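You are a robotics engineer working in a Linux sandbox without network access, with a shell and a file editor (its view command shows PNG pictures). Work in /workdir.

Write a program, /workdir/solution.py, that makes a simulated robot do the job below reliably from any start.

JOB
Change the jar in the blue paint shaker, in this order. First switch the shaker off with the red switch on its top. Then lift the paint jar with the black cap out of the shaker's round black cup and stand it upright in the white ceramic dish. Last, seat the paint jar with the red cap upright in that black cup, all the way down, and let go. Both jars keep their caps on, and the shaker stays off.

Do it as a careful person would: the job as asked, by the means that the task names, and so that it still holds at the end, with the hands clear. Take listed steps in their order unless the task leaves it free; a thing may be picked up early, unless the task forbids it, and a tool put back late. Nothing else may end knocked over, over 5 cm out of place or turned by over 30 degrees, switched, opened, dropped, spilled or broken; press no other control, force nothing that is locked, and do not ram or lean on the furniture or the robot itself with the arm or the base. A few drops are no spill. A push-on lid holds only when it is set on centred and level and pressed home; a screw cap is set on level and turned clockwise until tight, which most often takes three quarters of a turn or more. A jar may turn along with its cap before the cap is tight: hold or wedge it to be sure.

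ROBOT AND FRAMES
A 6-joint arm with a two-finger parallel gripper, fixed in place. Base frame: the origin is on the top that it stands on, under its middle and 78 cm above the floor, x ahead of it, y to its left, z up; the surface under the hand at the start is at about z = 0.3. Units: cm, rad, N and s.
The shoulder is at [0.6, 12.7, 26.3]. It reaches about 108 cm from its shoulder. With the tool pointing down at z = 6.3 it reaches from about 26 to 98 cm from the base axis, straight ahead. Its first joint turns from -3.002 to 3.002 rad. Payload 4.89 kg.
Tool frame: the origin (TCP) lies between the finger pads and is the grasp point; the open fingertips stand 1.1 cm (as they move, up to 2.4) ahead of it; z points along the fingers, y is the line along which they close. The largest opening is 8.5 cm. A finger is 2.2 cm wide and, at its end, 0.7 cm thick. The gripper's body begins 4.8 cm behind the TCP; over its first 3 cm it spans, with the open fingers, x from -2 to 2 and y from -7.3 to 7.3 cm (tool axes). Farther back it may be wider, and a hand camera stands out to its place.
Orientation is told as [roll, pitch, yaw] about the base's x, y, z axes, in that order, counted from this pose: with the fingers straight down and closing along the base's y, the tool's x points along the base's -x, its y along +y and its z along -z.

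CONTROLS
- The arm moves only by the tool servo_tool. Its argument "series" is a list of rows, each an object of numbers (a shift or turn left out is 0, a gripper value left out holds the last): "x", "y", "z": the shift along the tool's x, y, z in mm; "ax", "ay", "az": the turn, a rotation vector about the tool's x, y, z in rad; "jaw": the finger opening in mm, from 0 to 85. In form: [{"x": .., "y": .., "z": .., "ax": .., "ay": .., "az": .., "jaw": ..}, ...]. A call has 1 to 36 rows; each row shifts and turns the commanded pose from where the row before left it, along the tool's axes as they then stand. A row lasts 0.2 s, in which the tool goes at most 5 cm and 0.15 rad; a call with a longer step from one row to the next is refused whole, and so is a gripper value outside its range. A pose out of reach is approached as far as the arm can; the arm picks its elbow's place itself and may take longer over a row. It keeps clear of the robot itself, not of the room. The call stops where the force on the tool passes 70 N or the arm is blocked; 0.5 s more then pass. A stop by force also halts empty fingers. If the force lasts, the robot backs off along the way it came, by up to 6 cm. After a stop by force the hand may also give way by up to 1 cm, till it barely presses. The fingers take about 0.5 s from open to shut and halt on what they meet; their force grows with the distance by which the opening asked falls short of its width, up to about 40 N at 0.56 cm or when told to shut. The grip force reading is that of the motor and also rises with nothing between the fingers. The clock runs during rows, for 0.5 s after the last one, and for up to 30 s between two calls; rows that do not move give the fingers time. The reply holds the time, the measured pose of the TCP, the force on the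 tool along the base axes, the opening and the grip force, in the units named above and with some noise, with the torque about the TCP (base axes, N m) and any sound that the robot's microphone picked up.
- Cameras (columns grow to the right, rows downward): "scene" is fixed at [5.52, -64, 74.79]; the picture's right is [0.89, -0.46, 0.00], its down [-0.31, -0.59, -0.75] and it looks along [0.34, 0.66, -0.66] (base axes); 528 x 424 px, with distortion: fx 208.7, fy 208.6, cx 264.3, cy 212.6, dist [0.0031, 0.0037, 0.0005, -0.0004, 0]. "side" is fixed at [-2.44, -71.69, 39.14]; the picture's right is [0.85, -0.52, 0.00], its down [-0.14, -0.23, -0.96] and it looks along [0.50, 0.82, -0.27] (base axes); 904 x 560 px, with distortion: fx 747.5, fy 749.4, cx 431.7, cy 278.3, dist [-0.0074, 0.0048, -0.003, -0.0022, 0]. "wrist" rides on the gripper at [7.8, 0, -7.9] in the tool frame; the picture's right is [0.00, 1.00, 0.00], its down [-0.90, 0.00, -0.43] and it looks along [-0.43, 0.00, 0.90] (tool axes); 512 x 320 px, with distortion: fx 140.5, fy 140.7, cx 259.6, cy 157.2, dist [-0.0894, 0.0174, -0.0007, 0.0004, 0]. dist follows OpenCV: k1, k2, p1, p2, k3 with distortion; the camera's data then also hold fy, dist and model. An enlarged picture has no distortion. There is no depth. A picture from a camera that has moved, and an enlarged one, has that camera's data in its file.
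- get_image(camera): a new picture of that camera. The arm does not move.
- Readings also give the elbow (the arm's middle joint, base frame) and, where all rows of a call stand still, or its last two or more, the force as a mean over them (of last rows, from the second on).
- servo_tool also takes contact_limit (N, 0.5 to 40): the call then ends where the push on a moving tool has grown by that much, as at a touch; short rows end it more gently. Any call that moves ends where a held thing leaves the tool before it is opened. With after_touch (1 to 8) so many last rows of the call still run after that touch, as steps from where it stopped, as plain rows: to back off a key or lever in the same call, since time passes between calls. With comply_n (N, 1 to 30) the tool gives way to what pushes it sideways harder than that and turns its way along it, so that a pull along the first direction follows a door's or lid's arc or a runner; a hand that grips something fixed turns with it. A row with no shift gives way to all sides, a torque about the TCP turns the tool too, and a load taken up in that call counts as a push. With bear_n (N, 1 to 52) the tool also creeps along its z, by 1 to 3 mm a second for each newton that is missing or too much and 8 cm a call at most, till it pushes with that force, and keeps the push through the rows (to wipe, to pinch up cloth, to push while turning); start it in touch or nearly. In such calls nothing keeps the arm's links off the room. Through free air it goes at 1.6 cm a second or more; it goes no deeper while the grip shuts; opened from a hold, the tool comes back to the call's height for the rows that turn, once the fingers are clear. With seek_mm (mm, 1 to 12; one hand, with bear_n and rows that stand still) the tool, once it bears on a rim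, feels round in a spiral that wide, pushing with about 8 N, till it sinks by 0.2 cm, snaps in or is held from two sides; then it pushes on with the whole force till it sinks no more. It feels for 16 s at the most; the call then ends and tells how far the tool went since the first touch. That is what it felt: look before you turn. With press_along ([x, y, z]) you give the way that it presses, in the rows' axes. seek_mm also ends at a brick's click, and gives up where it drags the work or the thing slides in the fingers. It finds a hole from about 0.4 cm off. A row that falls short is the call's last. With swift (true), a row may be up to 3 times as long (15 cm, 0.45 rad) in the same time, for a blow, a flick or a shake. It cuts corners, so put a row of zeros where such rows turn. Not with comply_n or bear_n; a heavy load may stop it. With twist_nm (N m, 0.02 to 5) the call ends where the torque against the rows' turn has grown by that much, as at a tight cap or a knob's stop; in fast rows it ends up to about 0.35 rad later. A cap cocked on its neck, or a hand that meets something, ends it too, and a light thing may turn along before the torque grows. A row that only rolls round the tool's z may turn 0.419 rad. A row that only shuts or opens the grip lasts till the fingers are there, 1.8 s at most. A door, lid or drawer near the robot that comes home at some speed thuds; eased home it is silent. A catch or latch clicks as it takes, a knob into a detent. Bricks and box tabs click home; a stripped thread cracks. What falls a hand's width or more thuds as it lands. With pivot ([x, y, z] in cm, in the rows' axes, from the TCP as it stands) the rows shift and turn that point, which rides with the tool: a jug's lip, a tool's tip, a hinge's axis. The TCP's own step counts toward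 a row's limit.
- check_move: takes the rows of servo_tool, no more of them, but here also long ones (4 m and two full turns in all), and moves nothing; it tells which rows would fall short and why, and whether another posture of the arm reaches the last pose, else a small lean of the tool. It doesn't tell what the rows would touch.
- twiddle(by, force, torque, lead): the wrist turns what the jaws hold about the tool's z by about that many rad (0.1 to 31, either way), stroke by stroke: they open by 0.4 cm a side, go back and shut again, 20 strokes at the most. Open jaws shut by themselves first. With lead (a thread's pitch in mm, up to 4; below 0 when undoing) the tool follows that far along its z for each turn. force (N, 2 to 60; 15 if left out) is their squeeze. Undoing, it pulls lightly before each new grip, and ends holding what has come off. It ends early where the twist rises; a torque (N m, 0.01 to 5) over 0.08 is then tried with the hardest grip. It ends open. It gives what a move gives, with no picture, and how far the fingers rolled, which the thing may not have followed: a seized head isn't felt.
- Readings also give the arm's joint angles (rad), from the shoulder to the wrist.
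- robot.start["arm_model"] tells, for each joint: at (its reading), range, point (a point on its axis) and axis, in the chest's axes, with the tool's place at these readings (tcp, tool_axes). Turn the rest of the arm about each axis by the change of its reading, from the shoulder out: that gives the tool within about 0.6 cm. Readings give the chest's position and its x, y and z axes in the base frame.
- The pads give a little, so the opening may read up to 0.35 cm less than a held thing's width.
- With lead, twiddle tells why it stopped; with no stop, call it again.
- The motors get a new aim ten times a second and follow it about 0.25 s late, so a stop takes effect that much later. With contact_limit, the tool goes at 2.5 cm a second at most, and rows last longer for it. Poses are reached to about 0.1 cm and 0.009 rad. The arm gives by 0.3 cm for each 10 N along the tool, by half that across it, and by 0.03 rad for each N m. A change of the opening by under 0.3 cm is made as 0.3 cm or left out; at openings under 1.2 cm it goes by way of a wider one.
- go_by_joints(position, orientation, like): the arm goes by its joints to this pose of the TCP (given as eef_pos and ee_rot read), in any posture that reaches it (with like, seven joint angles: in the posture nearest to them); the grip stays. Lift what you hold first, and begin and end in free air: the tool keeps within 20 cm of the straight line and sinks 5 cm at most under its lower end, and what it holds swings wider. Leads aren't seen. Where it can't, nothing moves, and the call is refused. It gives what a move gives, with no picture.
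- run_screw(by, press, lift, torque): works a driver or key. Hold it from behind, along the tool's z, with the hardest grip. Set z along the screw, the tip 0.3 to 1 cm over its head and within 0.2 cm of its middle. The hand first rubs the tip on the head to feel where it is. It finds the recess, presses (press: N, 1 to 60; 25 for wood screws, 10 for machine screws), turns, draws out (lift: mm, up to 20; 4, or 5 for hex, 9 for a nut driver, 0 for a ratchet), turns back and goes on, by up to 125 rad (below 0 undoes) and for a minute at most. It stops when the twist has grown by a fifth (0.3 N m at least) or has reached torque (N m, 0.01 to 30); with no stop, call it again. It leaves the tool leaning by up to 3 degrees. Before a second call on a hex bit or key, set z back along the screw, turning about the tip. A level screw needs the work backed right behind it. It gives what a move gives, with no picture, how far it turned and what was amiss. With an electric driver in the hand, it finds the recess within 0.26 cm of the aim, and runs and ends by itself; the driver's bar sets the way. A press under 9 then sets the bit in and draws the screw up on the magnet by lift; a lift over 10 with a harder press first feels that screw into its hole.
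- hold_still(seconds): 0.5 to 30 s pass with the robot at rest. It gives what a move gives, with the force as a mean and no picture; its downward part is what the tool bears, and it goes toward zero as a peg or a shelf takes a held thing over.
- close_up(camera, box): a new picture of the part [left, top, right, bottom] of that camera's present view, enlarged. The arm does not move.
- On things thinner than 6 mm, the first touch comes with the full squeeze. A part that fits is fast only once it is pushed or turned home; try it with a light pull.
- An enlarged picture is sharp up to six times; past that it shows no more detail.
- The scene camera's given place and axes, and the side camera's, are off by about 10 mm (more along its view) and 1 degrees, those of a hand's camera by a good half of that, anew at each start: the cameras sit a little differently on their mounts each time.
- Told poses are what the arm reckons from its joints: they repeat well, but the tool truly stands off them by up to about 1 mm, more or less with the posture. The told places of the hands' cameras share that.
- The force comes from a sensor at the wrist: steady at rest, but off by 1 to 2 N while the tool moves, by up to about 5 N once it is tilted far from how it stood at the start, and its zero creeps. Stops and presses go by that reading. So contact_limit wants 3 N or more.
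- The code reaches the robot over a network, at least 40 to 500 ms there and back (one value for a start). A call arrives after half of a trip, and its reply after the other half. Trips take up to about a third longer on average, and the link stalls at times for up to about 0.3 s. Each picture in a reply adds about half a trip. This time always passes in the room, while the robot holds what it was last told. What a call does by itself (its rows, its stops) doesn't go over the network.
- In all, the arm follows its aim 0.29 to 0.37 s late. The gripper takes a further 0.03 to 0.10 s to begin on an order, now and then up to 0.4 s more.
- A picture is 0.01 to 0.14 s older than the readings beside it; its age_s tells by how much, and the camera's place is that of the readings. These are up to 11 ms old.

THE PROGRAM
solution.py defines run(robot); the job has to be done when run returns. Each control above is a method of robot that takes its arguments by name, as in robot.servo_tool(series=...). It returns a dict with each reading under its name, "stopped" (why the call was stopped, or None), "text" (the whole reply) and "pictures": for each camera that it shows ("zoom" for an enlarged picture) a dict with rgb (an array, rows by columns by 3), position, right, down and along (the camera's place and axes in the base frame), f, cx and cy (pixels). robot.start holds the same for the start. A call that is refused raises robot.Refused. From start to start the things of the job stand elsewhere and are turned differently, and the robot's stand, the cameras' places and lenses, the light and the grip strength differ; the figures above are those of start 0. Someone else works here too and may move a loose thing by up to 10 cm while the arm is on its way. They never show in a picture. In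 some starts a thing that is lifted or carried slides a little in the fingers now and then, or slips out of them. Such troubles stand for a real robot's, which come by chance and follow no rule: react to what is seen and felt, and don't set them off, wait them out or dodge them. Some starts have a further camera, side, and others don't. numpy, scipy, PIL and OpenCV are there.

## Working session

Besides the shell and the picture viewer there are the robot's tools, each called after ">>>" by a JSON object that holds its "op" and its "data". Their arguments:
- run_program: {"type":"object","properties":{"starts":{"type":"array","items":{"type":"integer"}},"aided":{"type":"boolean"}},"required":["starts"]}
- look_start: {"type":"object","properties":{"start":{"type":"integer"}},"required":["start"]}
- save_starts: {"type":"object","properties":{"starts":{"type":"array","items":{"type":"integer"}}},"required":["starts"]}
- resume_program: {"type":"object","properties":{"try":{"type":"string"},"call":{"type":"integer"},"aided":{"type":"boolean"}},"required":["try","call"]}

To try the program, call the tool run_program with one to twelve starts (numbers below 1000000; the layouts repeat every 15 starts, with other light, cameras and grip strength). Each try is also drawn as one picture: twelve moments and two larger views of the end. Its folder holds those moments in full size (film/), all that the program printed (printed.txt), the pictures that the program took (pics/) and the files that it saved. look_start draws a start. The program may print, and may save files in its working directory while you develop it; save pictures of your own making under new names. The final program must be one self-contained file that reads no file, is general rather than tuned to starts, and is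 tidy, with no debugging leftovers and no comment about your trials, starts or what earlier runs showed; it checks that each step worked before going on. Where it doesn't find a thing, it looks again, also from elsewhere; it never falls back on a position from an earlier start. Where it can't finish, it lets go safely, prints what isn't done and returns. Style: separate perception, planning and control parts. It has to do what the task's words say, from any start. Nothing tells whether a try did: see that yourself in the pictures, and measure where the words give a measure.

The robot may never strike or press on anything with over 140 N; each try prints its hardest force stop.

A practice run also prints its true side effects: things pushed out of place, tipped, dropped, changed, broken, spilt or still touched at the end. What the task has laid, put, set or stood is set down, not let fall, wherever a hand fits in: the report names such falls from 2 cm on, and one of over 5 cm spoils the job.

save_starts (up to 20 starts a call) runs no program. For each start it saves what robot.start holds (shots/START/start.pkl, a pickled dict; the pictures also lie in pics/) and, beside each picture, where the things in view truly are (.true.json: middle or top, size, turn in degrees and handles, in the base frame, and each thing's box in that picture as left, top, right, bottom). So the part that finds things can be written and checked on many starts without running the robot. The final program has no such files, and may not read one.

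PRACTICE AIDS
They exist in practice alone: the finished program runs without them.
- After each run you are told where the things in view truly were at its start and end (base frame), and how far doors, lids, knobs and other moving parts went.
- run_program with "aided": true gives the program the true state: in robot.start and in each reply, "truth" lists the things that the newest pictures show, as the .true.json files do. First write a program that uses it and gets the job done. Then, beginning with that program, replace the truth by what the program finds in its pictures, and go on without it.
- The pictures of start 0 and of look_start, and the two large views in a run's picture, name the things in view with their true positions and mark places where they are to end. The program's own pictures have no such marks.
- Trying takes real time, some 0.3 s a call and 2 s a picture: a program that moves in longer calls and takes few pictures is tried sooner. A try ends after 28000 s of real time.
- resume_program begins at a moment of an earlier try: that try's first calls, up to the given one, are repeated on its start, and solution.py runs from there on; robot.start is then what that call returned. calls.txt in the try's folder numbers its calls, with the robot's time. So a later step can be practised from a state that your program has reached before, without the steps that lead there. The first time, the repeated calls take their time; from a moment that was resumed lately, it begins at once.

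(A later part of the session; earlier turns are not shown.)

>>> {"op": "run_program", "data": {"starts": [100,101,102,103,104,106,107,108,109,110], "aided": true}}

```text
start 100: the program ran to its end; ended at 490 s after 263 calls; force stops 0; side effects: none; picture: runs/044_start100/film.png
truly, at the start (base frame, cm): paint shaker switch middle [40.3, -65.0, 5.1], turned to 14.0 degrees (shut -14.0, open 14.0); black paint jar middle [42.7, -69.9, 7.8], turned 147.0 degrees; thinner dish middle [48.9, 1.9, 1.2], turned 20.0 degrees; red paint jar middle [31.0, -27.0, 2.5], turned 180.0 degrees; shaker well top [42.7, -69.8, 5.6], turned 149.0 degrees; red paint jar cap middle [31.0, -27.0, 4.5], turned 180.0 degrees; rear right wheel middle [47.7, -32.7, 2.5], turned to -0.0 degrees (shut 0.0, open 360.0); rear left wheel middle [47.5, -25.8, 2.5], turned to -0.0 degrees (shut 0.0, open 360.0); boom middle [41.1, -54.0, 4.9], turned to 0.0 degrees (shut 0.0, open 45.0); boom extension middle [45.5, -54.0, 5.0], slid to 0.0 (shut 0.0, open 15.0); pin drill middle [41.2, -45.7, 0.7], turned 180.0 degrees; model fire axe middle [50.7, -45.7, 0.4], turned 180.0 degrees; model fire axe middle [51.5, -45.2, 0.4], turned 180.0 degrees; model fire axe middle [53.1, -43.7, 0.4], turned 180.0 degrees; model fire axe middle [53.8, -43.1, 0.4], turned 180.0 degrees; model fire truck middle [60.1, -29.0, 4.4], turned -179.0 degrees
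truly, at the end (base frame, cm): paint shaker switch middle [40.3, -65.0, 5.1], turned to -14.0 degrees (shut -14.0, open 14.0); black paint jar middle [48.9, 1.9, 2.6], turned -150.0 degrees; thinner dish middle [48.9, 1.9, 1.2], turned 20.0 degrees; red paint jar middle [42.7, -70.2, 7.8], turned 62.0 degrees; shaker well top [42.8, -70.2, 5.6], turned -127.0 degrees; red paint jar cap middle [42.7, -70.2, 9.8], turned 62.0 degrees; shaker cup middle [42.8, -70.2, 6.1], turned to 81053.0 degrees (shut 0.0, open 360.0); paint shaker middle [43.0, -68.4, 2.4], turned -180.0 degrees; bench lamp plug middle [32.0, -79.3, 15.0], turned 180.0 degrees; paint shaker plug middle [56.0, -79.3, 15.0], turned 180.0 degrees; paint shaker cord middle [54.3, -76.4, 3.7]; model ladder middle [40.5, -59.8, 0.5], turned -179.0 degrees; bench lamp cord middle [30.0, -76.7, 3.6]; boom middle [41.5, -53.9, 5.0], turned to 4.8 degrees (shut 0.0, open 45.0); boom extension middle [45.9, -53.8, 5.0], slid to 0.01 (shut 0.0, open 15.0); model ladder middle [40.0, -57.6, 0.5], turned -178.0 degrees
truly, parts that move: paint shaker switch turns from -14 (shut) to 14 (open) degrees: 14 at the start, -14 to 14 on the way, -14 at the end; rear right wheel turns from 0 (shut) to 360 (open) degrees: -0 at the start, -0 to -0 on the way, -0 at the end; rear left wheel turns from 0 (shut) to 360 (open) degrees: -0 at the start, -0 to -0 on the way, -0 at the end; boom turns from 0 (shut) to 45 (open) degrees: 0 at the start, 0 to 4.8 on the way, 4.8 at the end; boom extension slides from 0 (shut) to 150 (open) mm: 0 at the start, 0 to 0.1 on the way, 0.1 at the end; shaker cup turns from 0 (shut) to 360 (open) degrees: 63869.4 at the start, 63869.4 to 81053.6 on the way, 81053 at the end; front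 left wheel turns from 0 (shut) to 360 (open) degrees: -0 at the start, -0 to -0 on the way, -0 at the end; front right wheel turns from 0 (shut) to 360 (open) degrees: -0 at the start, -0 to -0 on the way, -0 at the end
Trying to stand the black jar in the dish: the jar slipped out of the fingers.
Trying to seat the red jar in the cup: the jar slipped out of the fingers.
Trying to seat the red jar in the cup: the jar slipped out of the fingers.
Trying to seat the red jar in the cup: the hand met something.
Done.

start 101: the program ran to its end; ended at 594 s after 260 calls; force stops 0; side effects: none; picture: runs/044_start101/film.png
truly, at the start (base frame, cm): paint shaker switch middle [74.0, 17.9, 5.1], turned to 14.0 degrees (shut -14.0, open 14.0); black paint jar middle [75.7, 23.0, 7.8], turned -96.0 degrees; thinner dish middle [24.5, -22.9, 1.2], turned -128.0 degrees; red paint jar middle [53.7, -15.6, 2.5], turned -45.0 degrees; shaker well top [75.6, 23.0, 5.6], turned -94.0 degrees; wax tin middle [59.0, -30.1, 0.8], turned -45.0 degrees; red paint jar cap middle [53.7, -15.6, 4.5], turned -45.0 degrees; mixing cup middle [73.5, -28.3, 2.1], turned -45.0 degrees; cement brush middle [71.1, -43.6, 0.3], turned -47.0 degrees; wide paint brush middle [73.7, -41.1, 0.4], turned -41.0 degrees; fine paint brush middle [75.9, -38.8, 0.3], turned -44.0 degrees; dusting brush middle [70.1, -47.9, 0.5], turned -44.0 degrees; mixing cup middle [80.3, -31.5, 2.1], turned -45.0 degrees; rinsing jar middle [75.0, -12.7, 4.3], turned -45.0 degrees; rear left wheel middle [41.2, -4.7, 2.5], turned to -0.0 degrees (shut 0.0, open 360.0); cocktail stick middle [54.7, -2.2, 0.4], turned -45.0 degrees
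truly, at the end (base frame, cm): paint shaker switch middle [74.0, 17.9, 5.1], turned to -14.0 degrees (shut -14.0, open 14.0); black paint jar middle [24.7, -23.0, 2.6], turned 164.0 degrees; thinner dish middle [24.5, -22.9, 1.2], turned -128.0 degrees; red paint jar middle [75.7, 22.9, 7.8], turned 80.0 degrees; shaker well top [75.6, 23.0, 5.6], turned -99.0 degrees; red paint jar cap middle [75.7, 22.9, 9.8], turned 80.0 degrees; shaker cup middle [75.6, 23.0, 6.1], turned to 112626.4 degrees (shut 0.0, open 360.0); paint shaker middle [74.5, 22.2, 2.4], turned -45.0 degrees; bench lamp plug middle [90.0, 22.1, 15.0], turned -45.0 degrees; paint shaker plug middle [73.1, 39.1, 15.0], turned -45.0 degrees; paint shaker cord middle [72.2, 35.9, 3.7]; model ladder middle [70.2, 14.4, 0.5], turned -44.0 degrees; bench lamp cord middle [89.6, 18.9, 3.6]; boom middle [65.7, 10.7, 4.9], turned to 0.0 degrees (shut 0.0, open 45.0); boom extension middle [62.6, 13.8, 5.0], slid to 0.0 (shut 0.0, open 15.0); model ladder middle [69.0, 12.4, 0.5], turned -43.0 degrees
truly, parts that move: paint shaker switch turns from -14 (shut) to 14 (open) degrees: 14 at the start, -14 to 14 on the way, -14 at the end; rear left wheel turns from 0 (shut) to 360 (open) degrees: -0 at the start, -0 to -0 on the way, -0 at the end; rear right wheel turns from 0 (shut) to 360 (open) degrees: -0 at the start, -0 to -0 on the way, -0 at the end; shaker cup turns from 0 (shut) to 360 (open) degrees: 91319.4 at the start, 91319.4 to 112627 on the way, 112626 at the end; boom turns from 0 (shut) to 45 (open) degrees: 0 at the start, 0 to 0 on the way, 0 at the end; boom extension slides from 0 (shut) to 150 (open) mm: 0 at the start, 0 to 0 on the way, 0 at the end; bench lamp switch turns from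 -14 (shut) to 14 (open) degrees: 14 at the start, 14 to 14 on the way, 14 at the end; front left wheel turns from 0 (shut) to 360 (open) degrees: -0 at the start, -0 to -0 on the way, -0 at the end
Trying to stand the black jar in the dish: the jar slipped out of the fingers.
Trying to seat the red jar in the cup: the jar slipped out of the fingers.
Trying to seat the red jar in the cup: the jar slipped out of the fingers.
Done.

start 102: the program ran to its end; ended at 486 s after 242 calls; force stops 0; side effects: none; picture: runs/044_start102/film.png
truly, at the start (base frame, cm): paint shaker switch middle [74.0, 17.9, 5.1], turned to 14.0 degrees (shut -14.0, open 14.0); black paint jar middle [75.7, 23.0, 7.8], turned -95.0 degrees; thinner dish middle [21.2, -29.6, 1.2], turned 75.0 degrees; red paint jar middle [53.7, -15.6, 2.5], turned -45.0 degrees; shaker well top [75.6, 23.0, 5.6], turned -92.0 degrees; cement jar cap middle [53.5, 54.9, 11.3], turned -54.0 degrees; white paint jar cap middle [53.1, 45.6, 5.6], turned -39.0 degrees; thinner bottle cap middle [45.7, 62.6, 15.3], turned -37.0 degrees; yellow paint jar cap middle [57.8, 40.9, 5.6], turned -32.0 degrees; cement jar middle [53.5, 54.9, 8.9], turned -54.0 degrees; silver paint jar cap middle [43.8, 54.9, 5.6], turned -53.0 degrees; white paint jar middle [53.1, 45.6, 3.6], turned -39.0 degrees; chrome bumper middle [42.8, 28.1, 1.7], turned 48.0 degrees; paper towel middle [42.2, 28.9, 0.4], its own corners [[25.8, 31.9, 0.4], [43.8, 11.7, 0.4], [58.9, 25.6, 0.4], [39.8, 46.5, 0.3]], 100% lying open; thinner bottle middle [45.7, 62.6, 10.9], turned -37.0 degrees; yellow paint jar middle [57.8, 40.9, 3.6], turned -32.0 degrees
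truly, at the end (base frame, cm): paint shaker switch middle [74.0, 17.9, 5.1], turned to -14.0 degrees (shut -14.0, open 14.0); black paint jar middle [21.5, -29.4, 2.6], turned -19.0 degrees; thinner dish middle [21.2, -29.6, 1.2], turned 75.0 degrees; red paint jar middle [75.9, 23.6, 7.8], turned 144.0 degrees; shaker well top [75.9, 23.6, 5.6], turned 46.0 degrees; red paint jar cap middle [75.9, 23.6, 9.8], turned 144.0 degrees; shaker cup middle [75.9, 23.6, 6.1], turned to 156330.6 degrees (shut 0.0, open 360.0); paint shaker middle [74.5, 22.2, 2.4], turned -45.0 degrees; bench lamp plug middle [90.0, 22.1, 15.0], turned -45.0 degrees; paint shaker plug middle [73.1, 39.1, 15.0], turned -45.0 degrees; paint shaker cord middle [72.2, 35.9, 3.7]; model ladder middle [70.2, 14.4, 0.5], turned -44.0 degrees; bench lamp cord middle [89.6, 18.9, 3.6]; boom middle [65.7, 10.7, 4.9], turned to 0.0 degrees (shut 0.0, open 45.0); boom extension middle [62.6, 13.8, 5.0], slid to 0.0 (shut 0.0, open 15.0); model ladder middle [69.0, 12.4, 0.5], turned -43.0 degrees
truly, parts that move: paint shaker switch turns from -14 (shut) to 14 (open) degrees: 14 at the start, -14 to 14 on the way, -14 at the end; magnifier head turns from -15 (shut) to 60 (open) degrees: -0 at the start, -0 to -0 on the way, -0 at the end; front right wheel turns from 0 (shut) to 360 (open) degrees: -0 at the start, -0 to -0 on the way, -0 at the end; front left wheel turns from 0 (shut) to 360 (open) degrees: -0 at the start, -0 to -0 on the way, -0 at the end; rear right wheel turns from 0 (shut) to 360 (open) degrees: -0 at the start, -0 to -0 on the way, -0 at the end; rear left wheel turns from 0 (shut) to 360 (open) degrees: -0 at the start, -0 to -0 on the way, -0 at the end; boom extension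 slides from 0 (shut) to 150 (open) mm: 0 at the start, 0 to 0 on the way, 0 at the end; boom turns from 0 (shut) to 45 (open) degrees: 0 at the start, 0 to 0 on the way, 0 at the end
Trying to stand the black jar in the dish: the jar slipped out of the fingers.
Trying to seat the red jar in the cup: the jar slipped out of the fingers.
Done.

start 103: the program ran to its end; ended at 676 s after 363 calls; force stops 0; side effects: none; picture: runs/044_start103/film.png
truly, at the start (base frame, cm): paint shaker switch middle [74.0, 17.9, 5.1], turned to 14.0 degrees (shut -14.0, open 14.0); black paint jar middle [75.9, 23.2, 7.8], turned -41.0 degrees; thinner dish middle [48.5, -42.4, 1.2], turned 125.0 degrees; red paint jar middle [53.7, -15.6, 2.5], turned -45.0 degrees; shaker well top [75.9, 23.1, 5.6], turned -39.0 degrees; red paint jar cap middle [53.7, -15.6, 4.5], turned -45.0 degrees; boom middle [65.7, 10.7, 4.9], turned to 0.0 degrees (shut 0.0, open 45.0); boom extension middle [62.6, 13.8, 5.0], slid to 0.0 (shut 0.0, open 15.0); cocktail stick middle [54.7, -2.2, 0.4], turned -45.0 degrees; pin drill middle [59.7, 4.8, 0.7], turned -45.0 degrees; boom turntable middle [73.2, 3.2, 3.0], turned -45.0 degrees; rear left wheel middle [41.2, -4.7, 2.5], turned to -0.0 degrees (shut 0.0, open 360.0); rinsing jar middle [75.0, -12.7, 4.3], turned -45.0 degrees; wooden stand middle [73.2, 3.2, 1.4], turned -45.0 degrees; model fire axe middle [53.0, 11.6, 0.4], turned -45.0 degrees; stirring stick middle [83.7, -2.4, 6.8], turned -41.0 degrees
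truly, at the end (base frame, cm): paint shaker switch middle [74.0, 17.9, 5.1], turned to -14.0 degrees (shut -14.0, open 14.0); black paint jar middle [48.4, -42.3, 2.6], turned -99.0 degrees; thinner dish middle [48.5, -42.4, 1.2], turned 125.0 degrees; red paint jar middle [75.7, 23.5, 7.8], turned 79.0 degrees; shaker well top [75.7, 23.6, 5.6], turned 85.0 degrees; red paint jar cap middle [75.7, 23.5, 9.8], turned 79.0 degrees; shaker cup middle [75.7, 23.6, 6.1], turned to 99129.7 degrees (shut 0.0, open 360.0); paint shaker middle [74.5, 22.2, 2.4], turned -45.0 degrees; bench lamp plug middle [90.0, 22.1, 15.0], turned -45.0 degrees; paint shaker plug middle [73.1, 39.1, 15.0], turned -45.0 degrees; paint shaker cord middle [72.2, 35.9, 3.7]; model ladder middle [70.2, 14.4, 0.5], turned -44.0 degrees; bench lamp cord middle [89.6, 18.9, 3.6]; boom middle [65.7, 10.7, 4.9], turned to 0.0 degrees (shut 0.0, open 45.0); boom extension middle [62.6, 13.8, 5.0], slid to 0.0 (shut 0.0, open 15.0); model ladder middle [69.0, 12.4, 0.5], turned -43.0 degrees
truly, parts that move: paint shaker switch turns from -14 (shut) to 14 (open) degrees: 14 at the start, -14 to 14 on the way, -14 at the end; boom turns from 0 (shut) to 45 (open) degrees: 0 at the start, 0 to 0 on the way, 0 at the end; boom extension slides from 0 (shut) to 150 (open) mm: 0 at the start, 0 to 0 on the way, 0 at the end; rear left wheel turns from 0 (shut) to 360 (open) degrees: -0 at the start, -0 to -0 on the way, -0 at the end; shaker cup turns from 0 (shut) to 360 (open) degrees: 78755.4 at the start, 78755.4 to 99129.7 on the way, 99129.7 at the end; bench lamp switch turns from -14 (shut) to 14 (open) degrees: 14 at the start, 14 to 14 on the way, 14 at the end; second left parts cabinet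 drawer slides from 0 (shut) to 125 (open) mm: 0 at the start, 0 to 0 on the way, 0 at the end; third left parts cabinet drawer slides from 0 (shut) to 125 (open) mm: 0 at the start, 0 to 0 on the way, 0 at the end
Trying to stand the black jar in the dish: the jar slipped out of the fingers.
Trying to stand the black jar in the dish: the hand met something.
Trying to seat the red jar in the cup: the jar slipped out of the fingers.
Done.

start 104: the program ran to its end; ended at 736 s after 358 calls; force stops 0; side effects: none; picture: runs/044_start104/film.png
truly, at the start (base frame, cm): paint shaker switch middle [40.3, -65.0, 5.1], turned to 14.0 degrees (shut -14.0, open 14.0); black paint jar middle [43.2, -69.8, 7.8], turned 39.0 degrees; thinner dish middle [39.5, 5.1, 1.2], turned -3.0 degrees; red paint jar middle [31.0, -27.0, 2.5], turned 180.0 degrees; shaker well top [43.2, -69.8, 5.6], turned 41.0 degrees; rear left wheel middle [47.5, -25.8, 2.5], turned to -0.0 degrees (shut 0.0, open 360.0); rear right wheel middle [47.7, -32.7, 2.5], turned to -0.0 degrees (shut 0.0, open 360.0); model fire truck middle [60.1, -29.0, 4.4], turned -179.0 degrees; boom rest middle [70.4, -28.8, 7.5], turned -179.0 degrees; red paint jar cap middle [31.0, -27.0, 4.5], turned 180.0 degrees; putty stick middle [46.5, -37.6, 0.5], turned 180.0 degrees; plastic offcut middle [45.6, -38.4, 0.4], turned 180.0 degrees; cocktail stick middle [39.8, -37.1, 0.4], turned 180.0 degrees; model fire axe middle [53.8, -43.1, 0.4], turned 180.0 degrees; model fire axe middle [53.1, -43.7, 0.4], turned 180.0 degrees; model fire axe middle [51.5, -45.2, 0.4], turned 180.0 degrees
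truly, at the end (base frame, cm): paint shaker switch middle [40.3, -65.0, 5.1], turned to -14.0 degrees (shut -14.0, open 14.0); black paint jar middle [39.6, 4.9, 2.6], turned 13.0 degrees; thinner dish middle [39.5, 5.1, 1.2], turned -3.0 degrees; red paint jar middle [43.3, -69.9, 7.8], turned -58.0 degrees; shaker well top [43.3, -69.9, 5.6], turned 17.0 degrees; red paint jar cap middle [43.3, -69.9, 9.8], turned -58.0 degrees; shaker cup middle [43.3, -69.9, 6.1], turned to 122956.9 degrees (shut 0.0, open 360.0); paint shaker middle [43.0, -68.4, 2.4], turned -180.0 degrees; bench lamp plug middle [32.0, -79.3, 15.0], turned 180.0 degrees; paint shaker plug middle [56.0, -79.3, 15.0], turned 180.0 degrees; paint shaker cord middle [54.3, -76.4, 3.7]; model ladder middle [40.5, -59.8, 0.5], turned -179.0 degrees; boom middle [41.2, -53.9, 4.9], turned to -0.0 degrees (shut 0.0, open 45.0); boom extension middle [45.7, -53.8, 5.0], slid to 0.08 (shut 0.0, open 15.0); bench lamp cord middle [30.0, -76.7, 3.6]; model ladder middle [40.0, -57.6, 0.5], turned -178.0 degrees
truly, parts that move: paint shaker switch turns from -14 (shut) to 14 (open) degrees: 14 at the start, -14 to 14 on the way, -14 at the end; rear left wheel turns from 0 (shut) to 360 (open) degrees: -0 at the start, -0 to 0.2 on the way, 0.2 at the end; rear right wheel turns from 0 (shut) to 360 (open) degrees: -0 at the start, -0 to 0.9 on the way, 0.9 at the end; front left wheel turns from 0 (shut) to 360 (open) degrees: -0 at the start, -0 to -0 on the way, -0 at the end; shaker cup turns from 0 (shut) to 360 (open) degrees: 105611 at the start, 105611 to 122958 on the way, 122957 at the end; boom turns from 0 (shut) to 45 (open) degrees: 0 at the start, 0 to 0 on the way, -0 at the end; boom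 extension slides from 0 (shut) to 150 (open) mm: 0 at the start, 0 to 0.8 on the way, 0.8 at the end; bench lamp switch turns from -14 (shut) to 14 (open) degrees: 14 at the start, 14 to 14 on the way, 14 at the end
Trying to stand the black jar in the dish: the jar slipped out of the fingers.
Trying to seat the red jar in the cup: the jar slipped out of the fingers.
Trying to seat the red jar in the cup: the red cap is not between the fingers.
Trying to seat the red jar in the cup: the red jar does not stay upright.
Done.

start 106: the program ran to its end; ended at 385 s after 203 calls; force stops 0; side effects: none; picture: runs/044_start106/film.png
truly, at the start (base frame, cm): paint shaker switch middle [74.0, 17.9, 5.1], turned to 14.0 degrees (shut -14.0, open 14.0); black paint jar middle [75.4, 23.3, 7.8], turned -166.0 degrees; thinner dish middle [29.6, -26.4, 1.2], turned 102.0 degrees; red paint jar middle [53.7, -15.5, 2.5], turned -45.0 degrees; shaker well top [75.4, 23.3, 5.6], turned -164.0 degrees; red paint jar cap middle [53.7, -15.5, 4.5], turned -45.0 degrees; rear left wheel middle [41.2, -4.7, 2.5], turned to -0.0 degrees (shut 0.0, open 360.0); boom middle [65.7, 10.7, 4.9], turned to 0.0 degrees (shut 0.0, open 45.0); boom extension middle [62.6, 13.8, 5.0], slid to 0.0 (shut 0.0, open 15.0); pin drill middle [59.7, 4.8, 0.7], turned -45.0 degrees; model fire axe middle [53.0, 11.6, 0.4], turned -45.0 degrees; model fire truck middle [34.6, 6.4, 4.4], turned -44.0 degrees; boom turntable middle [73.2, 3.2, 3.0], turned -45.0 degrees; wooden block middle [58.7, 17.7, 2.3], turned -45.0 degrees; rinsing jar middle [75.0, -12.7, 4.3], turned -45.0 degrees; boom rest middle [27.2, 13.6, 7.5], turned -44.0 degrees
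truly, at the end (base frame, cm): paint shaker switch middle [74.0, 17.9, 5.1], turned to -14.0 degrees (shut -14.0, open 14.0); black paint jar middle [29.4, -26.6, 2.6], turned -113.0 degrees; thinner dish middle [29.6, -26.4, 1.2], turned 102.0 degrees; red paint jar middle [76.0, 23.3, 7.8], turned -77.0 degrees; shaker well top [75.9, 23.4, 5.6], turned 7.0 degrees; red paint jar cap middle [76.0, 23.3, 9.8], turned -77.0 degrees; shaker cup middle [75.9, 23.4, 6.1], turned to 91852.3 degrees (shut 0.0, open 360.0); paint shaker middle [74.5, 22.2, 2.4], turned -45.0 degrees; bench lamp plug middle [90.0, 22.2, 15.0], turned -45.0 degrees; paint shaker plug middle [73.0, 39.1, 15.0], turned -45.0 degrees; paint shaker cord middle [72.2, 35.9, 3.7]; model ladder middle [70.2, 14.4, 0.5], turned -44.0 degrees; bench lamp cord middle [89.6, 18.9, 3.6]; boom middle [65.7, 10.7, 4.9], turned to 0.0 degrees (shut 0.0, open 45.0); boom extension middle [62.6, 13.8, 5.0], slid to 0.0 (shut 0.0, open 15.0); model ladder middle [69.0, 12.5, 0.5], turned -43.0 degrees
truly, parts that move: paint shaker switch turns from -14 (shut) to 14 (open) degrees: 14 at the start, -14 to 14 on the way, -14 at the end; rear left wheel turns from 0 (shut) to 360 (open) degrees: -0 at the start, -0 to -0 on the way, -0 at the end; boom turns from 0 (shut) to 45 (open) degrees: 0 at the start, 0 to 0 on the way, 0 at the end; boom extension slides from 0 (shut) to 150 (open) mm: 0 at the start, 0 to 0 on the way, 0 at the end; shaker cup turns from 0 (shut) to 360 (open) degrees: 73211.4 at the start, 73211.4 to 91853.5 on the way, 91852.3 at the end; rear right wheel turns from 0 (shut) to 360 (open) degrees: -0 at the start, -0 to -0 on the way, -0 at the end; front left wheel turns from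 0 (shut) to 360 (open) degrees: -0 at the start, -0 to -0 on the way, -0 at the end
Trying to stand the black jar in the dish: the jar slipped out of the fingers.
Trying to seat the red jar in the cup: the jar slipped out of the fingers.
Done.

start 107: the program ran to its end; ended at 586 s after 297 calls; force stops 0; side effects: none; picture: runs/044_start107/film.png
truly, at the start (base frame, cm): paint shaker switch middle [40.3, -65.0, 5.1], turned to 14.0 degrees (shut -14.0, open 14.0); black paint jar middle [43.1, -69.7, 7.8], turned 74.0 degrees; thinner dish middle [54.0, 3.5, 1.2], turned -119.0 degrees; red paint jar middle [31.0, -27.0, 2.5], turned 180.0 degrees; shaker well top [43.1, -69.7, 5.6], turned 76.0 degrees; styrene strip middle [4.9, -70.6, 23.2], turned 179.0 degrees; stirring stick middle [19.2, -57.5, 6.8], turned -176.0 degrees; stirring stick middle [18.0, -57.7, 6.6], turned 180.0 degrees; top left parts cabinet drawer middle [3.1, -71.7, 24.8], slid to 0.0 (shut 0.0, open 12.5); stirring stick middle [16.8, -57.5, 6.8], turned 176.0 degrees; styrene strip middle [1.3, -70.6, 23.2], turned -178.0 degrees; boom turntable middle [30.5, -54.0, 3.0], turned 180.0 degrees; bench lamp plug middle [32.0, -79.3, 15.0], turned 180.0 degrees; rinsing jar middle [18.0, -44.0, 4.3], turned -180.0 degrees; boom middle [41.1, -54.0, 4.9], turned to 0.0 degrees (shut 0.0, open 45.0); brush pot middle [18.0, -56.0, 4.3], turned -180.0 degrees
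truly, at the end (base frame, cm): paint shaker switch middle [40.3, -65.0, 5.1], turned to -14.0 degrees (shut -14.0, open 14.0); black paint jar middle [54.0, 3.4, 2.6], turned -20.0 degrees; thinner dish middle [54.0, 3.5, 1.2], turned -119.0 degrees; red paint jar middle [43.2, -69.7, 7.8], turned 154.0 degrees; shaker well top [43.2, -69.8, 5.6], turned 54.0 degrees; red paint jar cap middle [43.2, -69.7, 9.8], turned 154.0 degrees; shaker cup middle [43.2, -69.8, 6.1], turned to 128753.8 degrees (shut 0.0, open 360.0); paint shaker middle [43.0, -68.4, 2.4], turned -180.0 degrees; bench lamp plug middle [32.0, -79.3, 15.0], turned 180.0 degrees; paint shaker plug middle [56.0, -79.3, 15.0], turned 180.0 degrees; model ladder middle [40.5, -59.8, 0.5], turned -179.0 degrees; paint shaker cord middle [54.3, -76.4, 3.7]; boom middle [41.2, -54.1, 4.9], turned to 0.0 degrees (shut 0.0, open 45.0); boom extension middle [45.6, -54.1, 5.0], slid to 0.0 (shut 0.0, open 15.0); bench lamp cord middle [30.0, -76.7, 3.6]; model ladder middle [39.9, -57.1, 0.5], turned 179.0 degrees
truly, parts that move: paint shaker switch turns from -14 (shut) to 14 (open) degrees: 14 at the start, -14 to 14 on the way, -14 at the end; top left parts cabinet drawer slides from 0 (shut) to 125 (open) mm: 0 at the start, 0 to 0 on the way, 0 at the end; boom turns from 0 (shut) to 45 (open) degrees: 0 at the start, 0 to 0 on the way, 0 at the end; rear left wheel turns from 0 (shut) to 360 (open) degrees: -0 at the start, -0 to -0 on the way, -0 at the end; front left wheel turns from 0 (shut) to 360 (open) degrees: -0 at the start, -0 to -0 on the way, -0 at the end; front right wheel turns from 0 (shut) to 360 (open) degrees: -0 at the start, -0 to -0 on the way, -0 at the end; shaker cup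 turns from 0 (shut) to 360 (open) degrees: 111785 at the start, 111785 to 128754 on the way, 128754 at the end; boom extension slides from 0 (shut) to 150 (open) mm: 0 at the start, 0 to 0 on the way, 0 at the end
Trying to stand the black jar in the dish: the jar slipped out of the fingers.
Trying to seat the red jar in the cup: the jar slipped out of the fingers.
Trying to seat the red jar in the cup: the jar slipped out of the fingers.
Done.

start 108: the program ran to its end; ended at 360 s after 181 calls; force stops 0; side effects: none; picture: runs/044_start108/film.png
truly, at the start (base frame, cm): paint shaker switch middle [74.0, 17.9, 5.1], turned to 14.0 degrees (shut -14.0, open 14.0); black paint jar middle [76.0, 23.3, 7.8], turned -26.0 degrees; thinner dish middle [47.3, -36.5, 1.2], turned 153.0 degrees; red paint jar middle [53.7, -15.5, 2.5], turned -45.0 degrees; shaker well top [75.9, 23.2, 5.6], turned -24.0 degrees; thinner bottle cap middle [45.7, 62.7, 15.3], turned -37.0 degrees; cement jar cap middle [53.4, 54.9, 11.3], turned -54.0 degrees; magnifier head middle [13.0, 29.7, 47.4], turned to -0.0 degrees (shut -15.0, open 60.0); thinner bottle middle [45.7, 62.7, 10.9], turned -37.0 degrees; silver paint jar cap middle [43.7, 55.0, 5.6], turned -53.0 degrees; cement jar middle [53.4, 54.9, 8.9], turned -54.0 degrees; white paint jar cap middle [53.1, 45.6, 5.6], turned -39.0 degrees; silver paint jar middle [43.7, 55.0, 3.6], turned -53.0 degrees; white paint jar middle [53.1, 45.6, 3.6], turned -39.0 degrees; yellow paint jar cap middle [57.8, 41.0, 5.6], turned -32.0 degrees; paint rack middle [51.2, 51.9, 3.5], turned -45.0 degrees
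truly, at the end (base frame, cm): paint shaker switch middle [74.0, 17.9, 5.1], turned to -14.0 degrees (shut -14.0, open 14.0); black paint jar middle [47.2, -36.4, 2.6], turned -43.0 degrees; thinner dish middle [47.3, -36.5, 1.2], turned 153.0 degrees; red paint jar middle [75.4, 23.6, 7.8], turned 107.0 degrees; shaker well top [75.4, 23.5, 5.6], turned 152.0 degrees; red paint jar cap middle [75.4, 23.6, 9.8], turned 107.0 degrees; shaker cup middle [75.4, 23.5, 6.1], turned to 118637.3 degrees (shut 0.0, open 360.0); paint shaker middle [74.5, 22.2, 2.4], turned -45.0 degrees; bench lamp plug middle [90.0, 22.2, 15.0], turned -45.0 degrees; paint shaker plug middle [73.0, 39.1, 15.0], turned -45.0 degrees; paint shaker cord middle [72.2, 35.9, 3.7]; model ladder middle [70.2, 14.4, 0.5], turned -44.0 degrees; bench lamp cord middle [89.6, 18.9, 3.6]; boom middle [65.7, 10.7, 4.9], turned to 0.0 degrees (shut 0.0, open 45.0); boom extension middle [62.6, 13.8, 5.0], slid to 0.0 (shut 0.0, open 15.0); model ladder middle [69.0, 12.5, 0.5], turned -43.0 degrees
truly, parts that move: paint shaker switch turns from -14 (shut) to 14 (open) degrees: 14 at the start, -14 to 14 on the way, -14 at the end; magnifier head turns from -15 (shut) to 60 (open) degrees: -0 at the start, -0 to -0 on the way, -0 at the end; rear left wheel turns from 0 (shut) to 360 (open) degrees: -0 at the start, -0 to -0 on the way, -0 at the end; shaker cup turns from 0 (shut) to 360 (open) degrees: 96971.4 at the start, 96971.4 to 118638 on the way, 118637 at the end; boom turns from 0 (shut) to 45 (open) degrees: 0 at the start, 0 to 0 on the way, 0 at the end; boom extension slides from 0 (shut) to 150 (open) mm: 0 at the start, 0 to 0 on the way, 0 at the end; bench lamp switch turns from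 -14 (shut) to 14 (open) degrees: 14 at the start, 14 to 14 on the way, 14 at the end; rear right wheel turns from 0 (shut) to 360 (open) degrees: -0 at the start, -0 to -0 on the way, -0 at the end
Trying to stand the black jar in the dish: the jar slipped out of the fingers.
Trying to seat the red jar in the cup: the jar slipped out of the fingers.
Done.

start 109: the program ran to its end; ended at 238 s after 128 calls; force stops 0; side effects: none; picture: runs/044_start109/film.png
truly, at the start (base frame, cm): paint shaker switch middle [74.0, 17.9, 5.1], turned to 14.0 degrees (shut -14.0, open 14.0); black paint jar middle [75.4, 23.4, 7.8], turned 156.0 degrees; thinner dish middle [43.0, -31.0, 1.2], turned 99.0 degrees; red paint jar middle [53.7, -15.6, 2.5], turned -45.0 degrees; shaker well top [75.4, 23.4, 5.6], turned 158.0 degrees; red paint jar cap middle [53.7, -15.6, 4.5], turned -45.0 degrees; wax tin middle [59.0, -30.1, 0.8], turned -45.0 degrees; rear left wheel middle [41.2, -4.7, 2.5], turned to -0.0 degrees (shut 0.0, open 360.0); mixing cup middle [73.5, -28.3, 2.1], turned -45.0 degrees; cocktail stick middle [54.7, -2.2, 0.4], turned -45.0 degrees; rinsing jar middle [75.0, -12.7, 4.3], turned -45.0 degrees; cement brush middle [71.1, -43.6, 0.3], turned -47.0 degrees; wide paint brush middle [73.7, -41.1, 0.4], turned -41.0 degrees; fine paint brush middle [75.9, -38.8, 0.3], turned -44.0 degrees; mixing cup middle [80.3, -31.5, 2.1], turned -45.0 degrees; dusting brush middle [70.1, -47.9, 0.5], turned -44.0 degrees
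truly, at the end (base frame, cm): paint shaker switch middle [74.0, 17.9, 5.1], turned to -14.0 degrees (shut -14.0, open 14.0); black paint jar middle [62.0, -5.8, 2.5], turned 21.0 degrees; thinner dish middle [43.0, -31.0, 1.2], turned 99.0 degrees; red paint jar middle [53.7, -15.6, 2.5], turned -45.0 degrees; shaker well top [75.5, 23.6, 5.6], turned 115.0 degrees; black paint jar cap middle [62.0, -5.8, 4.5], turned 21.0 degrees; cocktail stick middle [54.7, -2.2, 0.4], turned -45.0 degrees; red paint jar cap middle [53.7, -15.6, 4.5], turned -45.0 degrees; rinsing jar middle [75.0, -12.7, 4.3], turned -45.0 degrees; pin drill middle [59.7, 4.8, 0.7], turned -45.0 degrees; boom turntable middle [73.2, 3.2, 3.0], turned -45.0 degrees; wooden stand middle [73.2, 3.2, 1.4], turned -45.0 degrees; plastic offcut middle [51.5, 2.8, 0.4], turned -45.0 degrees; putty stick middle [50.3, 2.9, 0.5], turned -45.0 degrees; boom middle [65.7, 10.7, 4.9], turned to 0.0 degrees (shut 0.0, open 45.0); boom extension middle [62.6, 13.8, 5.0], slid to 0.0 (shut 0.0, open 15.0)
truly, parts that move: paint shaker switch turns from -14 (shut) to 14 (open) degrees: 14 at the start, -14 to 14 on the way, -14 at the end; rear left wheel turns from 0 (shut) to 360 (open) degrees: -0 at the start, -0 to -0 on the way, -0 at the end; shaker cup turns from 0 (shut) to 360 (open) degrees: 62429.5 at the start, 62429.5 to 79721.6 on the way, 79719.8 at the end; boom turns from 0 (shut) to 45 (open) degrees: 0 at the start, 0 to 0 on the way, 0 at the end; boom extension slides from 0 (shut) to 150 (open) mm: 0 at the start, 0 to 0 on the way, 0 at the end; bench lamp switch turns from -14 (shut) to 14 (open) degrees: 14 at the start, 14 to 14 on the way, 14 at the end; rear right wheel turns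 from 0 (shut) to 360 (open) degrees: -0 at the start, -0 to -0 on the way, -0 at the end
Trying to stand the black jar in the dish: the jar slipped out of the fingers.
Trying to stand the black jar in the dish: the arm did not get to its aim.
Trying to stand the black jar in the dish: the arm did not get to its aim.
Trying to stand the black jar in the dish: the arm did not get to its aim.
Trying to stand the black jar in the dish: the arm did not get to its aim.
Trying to stand the black jar in the dish: the arm did not get to its aim.
Trying to stand the black jar in the dish: the arm did not get to its aim.
Not done: stand the black jar in the dish; seat the red jar in the cup; check that the shaker has stayed off.

start 110: the program ran to its end; ended at 491 s after 239 calls; force stops 0; side effects: none; picture: runs/044_start110/film.png
truly, at the start (base frame, cm): paint shaker switch middle [74.0, 17.9, 5.1], turned to 14.0 degrees (shut -14.0, open 14.0); black paint jar middle [75.6, 23.6, 7.8], turned 100.0 degrees; thinner dish middle [36.6, -44.0, 1.2], turned -97.0 degrees; red paint jar middle [53.7, -15.6, 2.5], turned -45.0 degrees; shaker well top [75.6, 23.6, 5.6], turned 102.0 degrees; magnifier head middle [13.0, 29.7, 47.4], turned to -0.0 degrees (shut -15.0, open 60.0); thinner bottle cap middle [45.7, 62.6, 15.3], turned -37.0 degrees; cement jar cap middle [53.5, 54.9, 11.3], turned -54.0 degrees; truck cab middle [21.8, 18.7, 6.1], turned -44.0 degrees; silver paint jar cap middle [43.8, 54.9, 5.6], turned -53.0 degrees; mirror head middle [29.4, 30.6, 0.5], turned -45.0 degrees; tub lid middle [24.3, 39.1, 0.7], turned -45.0 degrees; white paint jar cap middle [53.1, 45.6, 5.6], turned -39.0 degrees; thinner bottle middle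 [45.7, 62.6, 10.9], turned -37.0 degrees; chrome bumper middle [42.8, 28.1, 1.7], turned 48.0 degrees; boom rest middle [27.2, 13.6, 7.5], turned -44.0 degrees
truly, at the end (base frame, cm): paint shaker switch middle [74.0, 17.9, 5.1], turned to -14.0 degrees (shut -14.0, open 14.0); black paint jar middle [36.4, -43.7, 2.6], turned 50.0 degrees; thinner dish middle [36.6, -44.0, 1.2], turned -97.0 degrees; red paint jar middle [75.8, 23.6, 7.8], turned -173.0 degrees; shaker well top [75.7, 23.6, 5.6], turned 81.0 degrees; red paint jar cap middle [75.8, 23.6, 9.8], turned -173.0 degrees; shaker cup middle [75.7, 23.6, 6.1], turned to 157446.2 degrees (shut 0.0, open 360.0); paint shaker middle [74.5, 22.2, 2.4], turned -45.0 degrees; bench lamp plug middle [90.0, 22.1, 15.0], turned -45.0 degrees; paint shaker plug middle [73.1, 39.1, 15.0], turned -45.0 degrees; paint shaker cord middle [72.2, 35.9, 3.7]; model ladder middle [70.2, 14.4, 0.5], turned -44.0 degrees; bench lamp cord middle [89.6, 18.9, 3.6]; boom middle [65.6, 10.7, 4.9], turned to 0.0 degrees (shut 0.0, open 45.0); boom extension middle [62.5, 13.8, 5.0], slid to 0.0 (shut 0.0, open 15.0); model ladder middle [69.0, 12.4, 0.5], turned -43.0 degrees
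truly, parts that move: paint shaker switch turns from -14 (shut) to 14 (open) degrees: 14 at the start, -14 to 14 on the way, -14 at the end; magnifier head turns from -15 (shut) to 60 (open) degrees: -0 at the start, -0 to -0 on the way, -0 at the end; rear left wheel turns from 0 (shut) to 360 (open) degrees: -0 at the start, -0 to -0 on the way, -0 at the end; boom turns from 0 (shut) to 45 (open) degrees: 0 at the start, 0 to 0 on the way, 0 at the end; boom extension slides from 0 (shut) to 150 (open) mm: 0 at the start, 0 to 0 on the way, 0 at the end; shaker cup turns from 0 (shut) to 360 (open) degrees: 140477 at the start, 140477 to 157446 on the way, 157446 at the end; bench lamp switch turns from -14 (shut) to 14 (open) degrees: 14 at the start, 14 to 14 on the way, 14 at the end; rear right wheel turns from 0 (shut) to 360 (open) degrees: -0 at the start, -0 to -0 on the way, -0 at the end
Trying to stand the black jar in the dish: the jar slipped out of the fingers.
Trying to seat the red jar in the cup: the jar slipped out of the fingers.
Done.
```

```bash
cd /workdir && grep -v -e 'views_from' -e pose_over runs/044_start109/log.txt | sed -n '/DROPPED/,$p' | cut -c1-190 | head -60; for s in 100 103 104; do echo == $s; grep -E -e 'DROPPED|FOUND|TRUTH|TROUBLE|toppled_grip' -e 'stopped in' runs/044_start$s/log.txt | sed -n '/DROPPED/,$p' | cut -c1-150| sed 's/: the force on.*//; s/toppled_grip.*->/grip/'; done
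```

```text
DROPPED black lean -0.09365735792849406 [ -8.9 -10.9  15.2]
  [50] servo 3  t 66.9 [77.36, 9.58, 15.15] F [0.1, 0.4, 0.2] op 0.0 35.7   
!! TROUBLE the jar slipped out of the fingers
# back_off
# leave black [77.28  9.51  4.77]
  [51] hold_ 0  t 69.5 [77.36, 9.58, 15.15] F [-0.3, 0.3, 0.3] op 0.0 35.4   
  [52] servo 3  t 71.1 [77.36, 9.58, 15.15] F [-0.2, 0.3, 0.3] op 5.44 0.0   
# move_black_jar
# pick_up black
# set_right black
# find_loose black
# travel P(75.01 9.16 14.86 y0.15 l0.25)
  [53] servo 8  t 73.8 [74.98, 9.18, 14.86] F [0.7, -0.6, 0.0] op 5.44 0.1   
# travel P(74.75 6.71 14.86 y1.75 l0.25)
  [55] servo 16  t 77.7 [74.78, 6.67, 14.88] F [-0.1, 0.6, 0.2] op 5.44 0.0   
# travel P(80.85 10.74 14.86 y2.55 l0.25)
  [57] servo 9  t 80.3 [80.81, 10.76, 14.87] F [-0.8, 0.3, 0.5] op 5.44 0.0   
    shared_blobs (V22, V23, V24) black [77.28  9.51  4.77] -> [[77.72  6.01  3.2 ] [74.65 16.08  1.8 ] [82.09 -3.61  8.8 ] [79.47 14.33  8.8 ]]
# travel P(79.98 8.11 14.86 y-0.59 l0.25)
  [59] servo 29  t 87.3 [79.99, 8.08, 14.83] F [0.3, -0.3, -0.1] op 5.44 0.1   
# travel P(73.95 5.68 14.86 y1.01 l0.25)
  [61] servo 16  t 91.3 [74.01, 5.69, 14.88] F [0.5, 0.3, 0.2] op 5.44 0.1   
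# travel P(81.17 4.48 14.86 y1.81 l0.25)
  [63] servo 9  t 94.8 [81.15, 4.46, 14.83] F [-0.4, 0.5, 0.2] op 5.44 0.0   
    fit_loose_jar (V25, V26, V27) black [77.72  6.01  3.2 ] -> .
# leave black [78.4   7.15  4.5 ]
FOUND black [78.4   7.15  2.12] tilt 86 yaw 54
TRUTH black [78.2, 7.1, 2.0] tilt 87 yaw 55 local [-10.  -13.2   2. ]
# stand_up black .
    toppled_grip . . [ 43.18 -30.98   0.4 ] [ 53.68 -15.82   5.41] -> (P(78.68 7.63 3.18 y-2.10 l0.48), 54, None)
# travel P(78.68 7.63 14.76 y-2.10 l0.48)
  [66] servo 35  t 108.3 [78.63, 7.63, 14.79] F [-0.8, 0.0, 0.6] op 5.44 0.0   
  [67] servo 3  t 109.6 [78.63, 7.63, 14.79] F [-0.9, 0.1, 0.6] op 5.44 0.1   
  [68] servo 24 8 t 115.1 [78.59, 7.6, 3.19] F [-0.8, 0.0, 0.9] op 5.44 0.2   
# lift black
  [69] servo 3  t 116.7 [78.6, 7.6, 3.17] F [-0.9, 0.2, 1.5] op 3.37 43.6   
  [70] servo 2  t 117.8 [78.58, 7.58, 3.51] F [-0.9, -0.2, 0.1] op 3.37 43.4   
  [71] servo 5 8 t 119.4 [78.62, 7.57, 5.81] F [-1.0, 0.1, -0.2] op 3.37 43.8   
  [72] servo 10  t 122.1 [78.62, 7.56, 14.76] F [-0.8, 0.1, -0.1] op 3.37 43.9   
# travel P(62.00 -13.08 14.76 y0.83 l0.48)
  [73] servo 27  t 128.3 [61.91, -13.02, 14.83] F [0.5, 0.0, -0.9] op 3.37 43.9   
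  [74] servo 36 4 t 136.2 [61.84, -13.0, 6.25] F [0.4, -0.1, -0.4] op 3.37 43.9   
  [75] servo 17 4 t 139.7 [61.9, -12.98, 3.34] F [0.9, -0.1, 0.3] op 3.37 43.4 stopped in row 15: the force on the tool changed by as much as was asked; the commanded po  
# let_go
# leave black [ 62.28 -12.58   3.07]
  [76] servo 3  t 141.1 [61.9, -12.98, 3.34] F [0.7, -0.2, 0.2] op 5.36 0.0   
  [77] servo 6 8 t 143.0 [61.86, -12.97, 5.94] F [0.6, -0.2, -0.1] op 5.36 0.1   
# find_loose black
# travel P(63.81 -9.12 14.86 y-1.07 l0.25)
  [78] servo 9  t 146.0 [61.85, -13.01, 13.18] F [0.6, -0.2, -0.6] op 5.36 0.1   
  [79] servo 18  t 150.3 [63.76, -9.15, 14.9] F [0.3, -0.5, 0.1] op 5.36 0.0   
# travel P(60.00 -12.87 14.86 y0.13 l0.25)
  [81] servo 12  t 153.4 [60.1, -12.82, 14.93] F [0.7, -0.3, 0.1] op 5.36 0.0   
# travel P(64.64 -15.52 14.86 y1.33 l0.25)
  [83] servo 12  t 156.6 [64.62, -15.6, 14.81] F [-0.1, 0.3, 0.1] op 5.36 0.1   
    shared_blobs (V29, V30, V31) black [ 62.28 -12.58   3.07] -> [[ 63.15 -11.26   1.8 ] [ 80.65  -5.58   1.8 ] [ 96.84  -7.76   6.  ] [ 70.59  -1.64  10.2 ]]
# travel P(64.60 -7.77 14.86 y-1.05 l0.25)
  [85] servo 22  t 162.4 [64.57, -7.7, 14.9] F [0.2, -0.7, 0.3] op 5.36 0.0   
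# travel P(60.88 -11.62 14.86 y0.15 l0.25)
  [87] servo 13  t 165.8 [60.9, -11.64, 14.9] F [0.9, -0.2, -0.1] op 5.36 0.0   
== 100
DROPPED black lean 0.33301401555397203 [-1.   6.6 15.2]
!! TROUBLE the jar slipped out of the fingers
FOUND black [ 47.66 -70.09   7.2 ] tilt 2 yaw -179
TRUTH black [47.8, -70.0, 7.0] tilt 0 yaw 0 local [-0.3  4.9  7. ]
  [99] servo 17 5 t 165.5 [48.53, 1.8, 5.75] F [0.7, 0.3, 1.0] op 3.2 25.2 stopped in row 16
  [117] servo 8  t 190.2 [30.49, -27.16, 14.43] F [-0.2, -0.7, -1.2] op 0.0 20.5 stopped in row 8: the held thing left the tool; the commanded pose is
!! TROUBLE the jar slipped out of the fingers
FOUND red [ 30.7  -26.14   2.7 ] tilt 3 yaw 90
TRUTH red [30.8, -26.1, 2.5] tilt 0 yaw 0 local [-44.2 -12.1   2.5]
DROPPED red lean -0.04274211019891646 [-14.1 -18.4  15.2]
!! TROUBLE the jar slipped out of the fingers
FOUND red [ 20.52 -50.82   2.04] tilt 84 yaw -9
TRUTH red [20.7, -50.8, 1.8] tilt 90 yaw -9 local [-19.5 -22.2   1.8]
    grip (P(21.20 -50.78 3.04 y-3.09 l0.60), 54, None)
  [164] servo 24 8 t 287.7 [21.25, -50.85, 10.18] F [-0.2, 2.1, 1.8] op 5.36 0.1 stopped in row 12
!! TROUBLE the hand met something
FOUND red [ 20.52 -50.84   2.05] tilt 85 yaw -12
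TRUTH red [20.7, -50.8, 1.8] tilt 90 yaw -9 local [-19.5 -22.2   1.8]
    grip (P(20.55 -50.70 3.24 y-1.79 l0.12), 76, None)
  [189] servo 17 4 t 352.4 [26.82, -30.77, 3.62] F [-0.3, 0.3, 0.4] op 4.91 24.4 stopped in row 13
FOUND red [ 26.81 -31.11   2.08] tilt 90 yaw 5
TRUTH red [27.0, -30.9, 2.0] tilt 91 yaw 9 local [-39.4 -15.9   2. ]
    grip (P(24.89 -31.29 3.27 y0.12 l0.12), 54, 4.17)
  [215] servo 6 4 t 415.8 [31.21, -39.49, 5.23] F [0.0, -0.7, 2.7] op 3.24 24.8 stopped in row 5
FOUND red [ 31.67 -39.79   2.71] tilt 3 yaw -58
TRUTH red [31.7, -39.6, 2.5] tilt 0 yaw 0 local [-30.7 -11.2   2.5]
  [251] servo 17 5 t 480.4 [42.64, -69.92, 11.31] F [-0.7, 0.3, 1.6] op 3.24 25.0 stopped in row 17
== 103
DROPPED black lean 0.2949334602664223 [-1.4 -5.8 15.2]
!! TROUBLE the jar slipped out of the fingers
FOUND black [82.81 -4.45  8.17] tilt 46 yaw 65
    grip (P(82.59 -4.63 9.33 y-2.46 l-0.24), 54, None)
  [116] servo 11 8 t 244.5 [82.67, -4.63, 10.75] F [-0.1, 0.2, 2.3] op 5.4 0.3 stopped in row 11
!! TROUBLE the hand met something
FOUND none
  [296] servo 17 5 t 560.9 [48.1, -42.03, 5.61] F [-0.2, 0.5, 1.5] op 3.19 39.3 stopped in row 17
DROPPED red lean 0.29683210557991857 [-25.2 -14.9  15.2]
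!! TROUBLE the jar slipped out of the fingers
FOUND red [ 64.6  -11.16   2.67] tilt 3 yaw -124
TRUTH red [64.7, -11.0, 2.5] tilt 0 yaw 0 local [-32.1 -16.4   2.5]
  [351] servo 17 5 t 663.4 [76.16, 23.16, 10.92] F [0.8, 1.5, 1.5] op 3.24 39.3 stopped in row 17
== 104
DROPPED black lean 0.1838335991431798 [-22.4 -14.4  15.1]
!! TROUBLE the jar slipped out of the fingers
FOUND black [ 22.8  -52.53   1.94] tilt 86 yaw 168
TRUTH black [22.6, -52.4, 1.8] tilt 88 yaw 165 local [-17.6 -20.5   1.8]
    grip (P(24.68 -52.93 3.27 y-3.26 l0.12), 54, 4.17)
  [102] servo 6 4 t 193.7 [31.67, -39.36, 5.47] F [0.8, 0.0, 0.6] op 3.29 40.6 stopped in row 4
FOUND black [ 31.6  -39.72   2.82] tilt 1 yaw 133
TRUTH black [31.5, -39.8, 2.5] tilt 0 yaw 0 local [-30.2 -11.7   2.5]
  [137] servo 17 5 t 264.0 [39.55, 4.6, 5.61] F [0.6, -0.4, 1.0] op 3.19 41.1 stopped in row 16
DROPPED red lean 0.16226312841472487 [-21.8   5.6  15.2]
!! TROUBLE the jar slipped out of the fingers
FOUND red [ 42.24 -36.02   3.16] tilt 6 yaw 40
TRUTH red [42.4, -35.9, 2.8] tilt 180 yaw 0 local [-34.2  -0.8   2.8]
!! TROUBLE the red cap is not between the fingers
FOUND red [ 42.65 -35.39   2.78] tilt 20 yaw 62
TRUTH red [42.4, -35.9, 2.8] tilt 180 yaw 0 local [-34.2  -0.8   2.8]
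    grip (P(42.39 -36.36 5.58 y1.63 l0.36), 54, 4.17)
  [204] servo 7 4 t 402.9 [27.27, -30.67, 5.92] F [0.4, 0.3, 2.3] op 3.47 40.6 stopped in row 4
FOUND red [ 27.3  -29.09   2.64] tilt 179 yaw 90
TRUTH red [27.2, -29.1, 2.8] tilt 180 yaw 0 local [-40.9 -16.    2.8]
    grip (P(27.56 -28.75 3.76 y-2.24 l0.36), 54, 2.38)
  [230] servo 14 4 t 469.2 [27.76, -18.87, 3.68] F [0.4, 0.3, 0.5] op 3.44 40.4 stopped in row 13
FOUND red [ 27.63 -19.17   2.24] tilt 93 yaw -62
TRUTH red [27.6, -19.3, 2.1] tilt 90 yaw -60 local [-50.7 -15.7   2.1]
    grip (P(27.78 -19.41 3.40 y-1.02 l-0.24), 54, None)
  [256] servo 17 4 t 529.7 [31.8, -18.16, 3.54] F [1.2, -0.6, 1.0] op 3.35 40.0 stopped in row 14
FOUND red [ 31.45 -18.08   2.38] tilt 87 yaw -14
TRUTH red [31.4, -18.1, 2.0] tilt 92 yaw -16 local [-51.9 -11.9   2. ]
    grip (P(31.87 -18.16 3.50 y-3.32 l0.36), 54, None)
  [283] servo 18 4 t 597.0 [27.29, -34.58, 3.55] F [0.5, -0.3, 0.5] op 3.35 40.7 stopped in row 15
FOUND red [ 27.34 -35.02   2.08] tilt 90 yaw 81
TRUTH red [27.3, -34.9, 2.0] tilt 92 yaw 81 local [-35.1 -15.9   2. ]
    grip (P(27.05 -36.78 3.27 y1.38 l0.00), 54, 4.17)
  [309] servo 6 4 t 660.4 [31.27, -39.1, 5.26] F [0.2, 0.6, -0.7] op 3.29 40.4 stopped in row 5
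!! TROUBLE the red jar does not stay upright
FOUND red [ 32.04 -39.55   2.74] tilt 3 yaw -179
TRUTH red [32.0, -39.5, 2.5] tilt 0 yaw 0 local [-30.5 -11.2   2.5]
  [346] servo 16 5 t 726.3 [43.23, -69.6, 10.87] F [0.0, -0.3, 1.8] op 3.25 40.9 stopped in row 15
```

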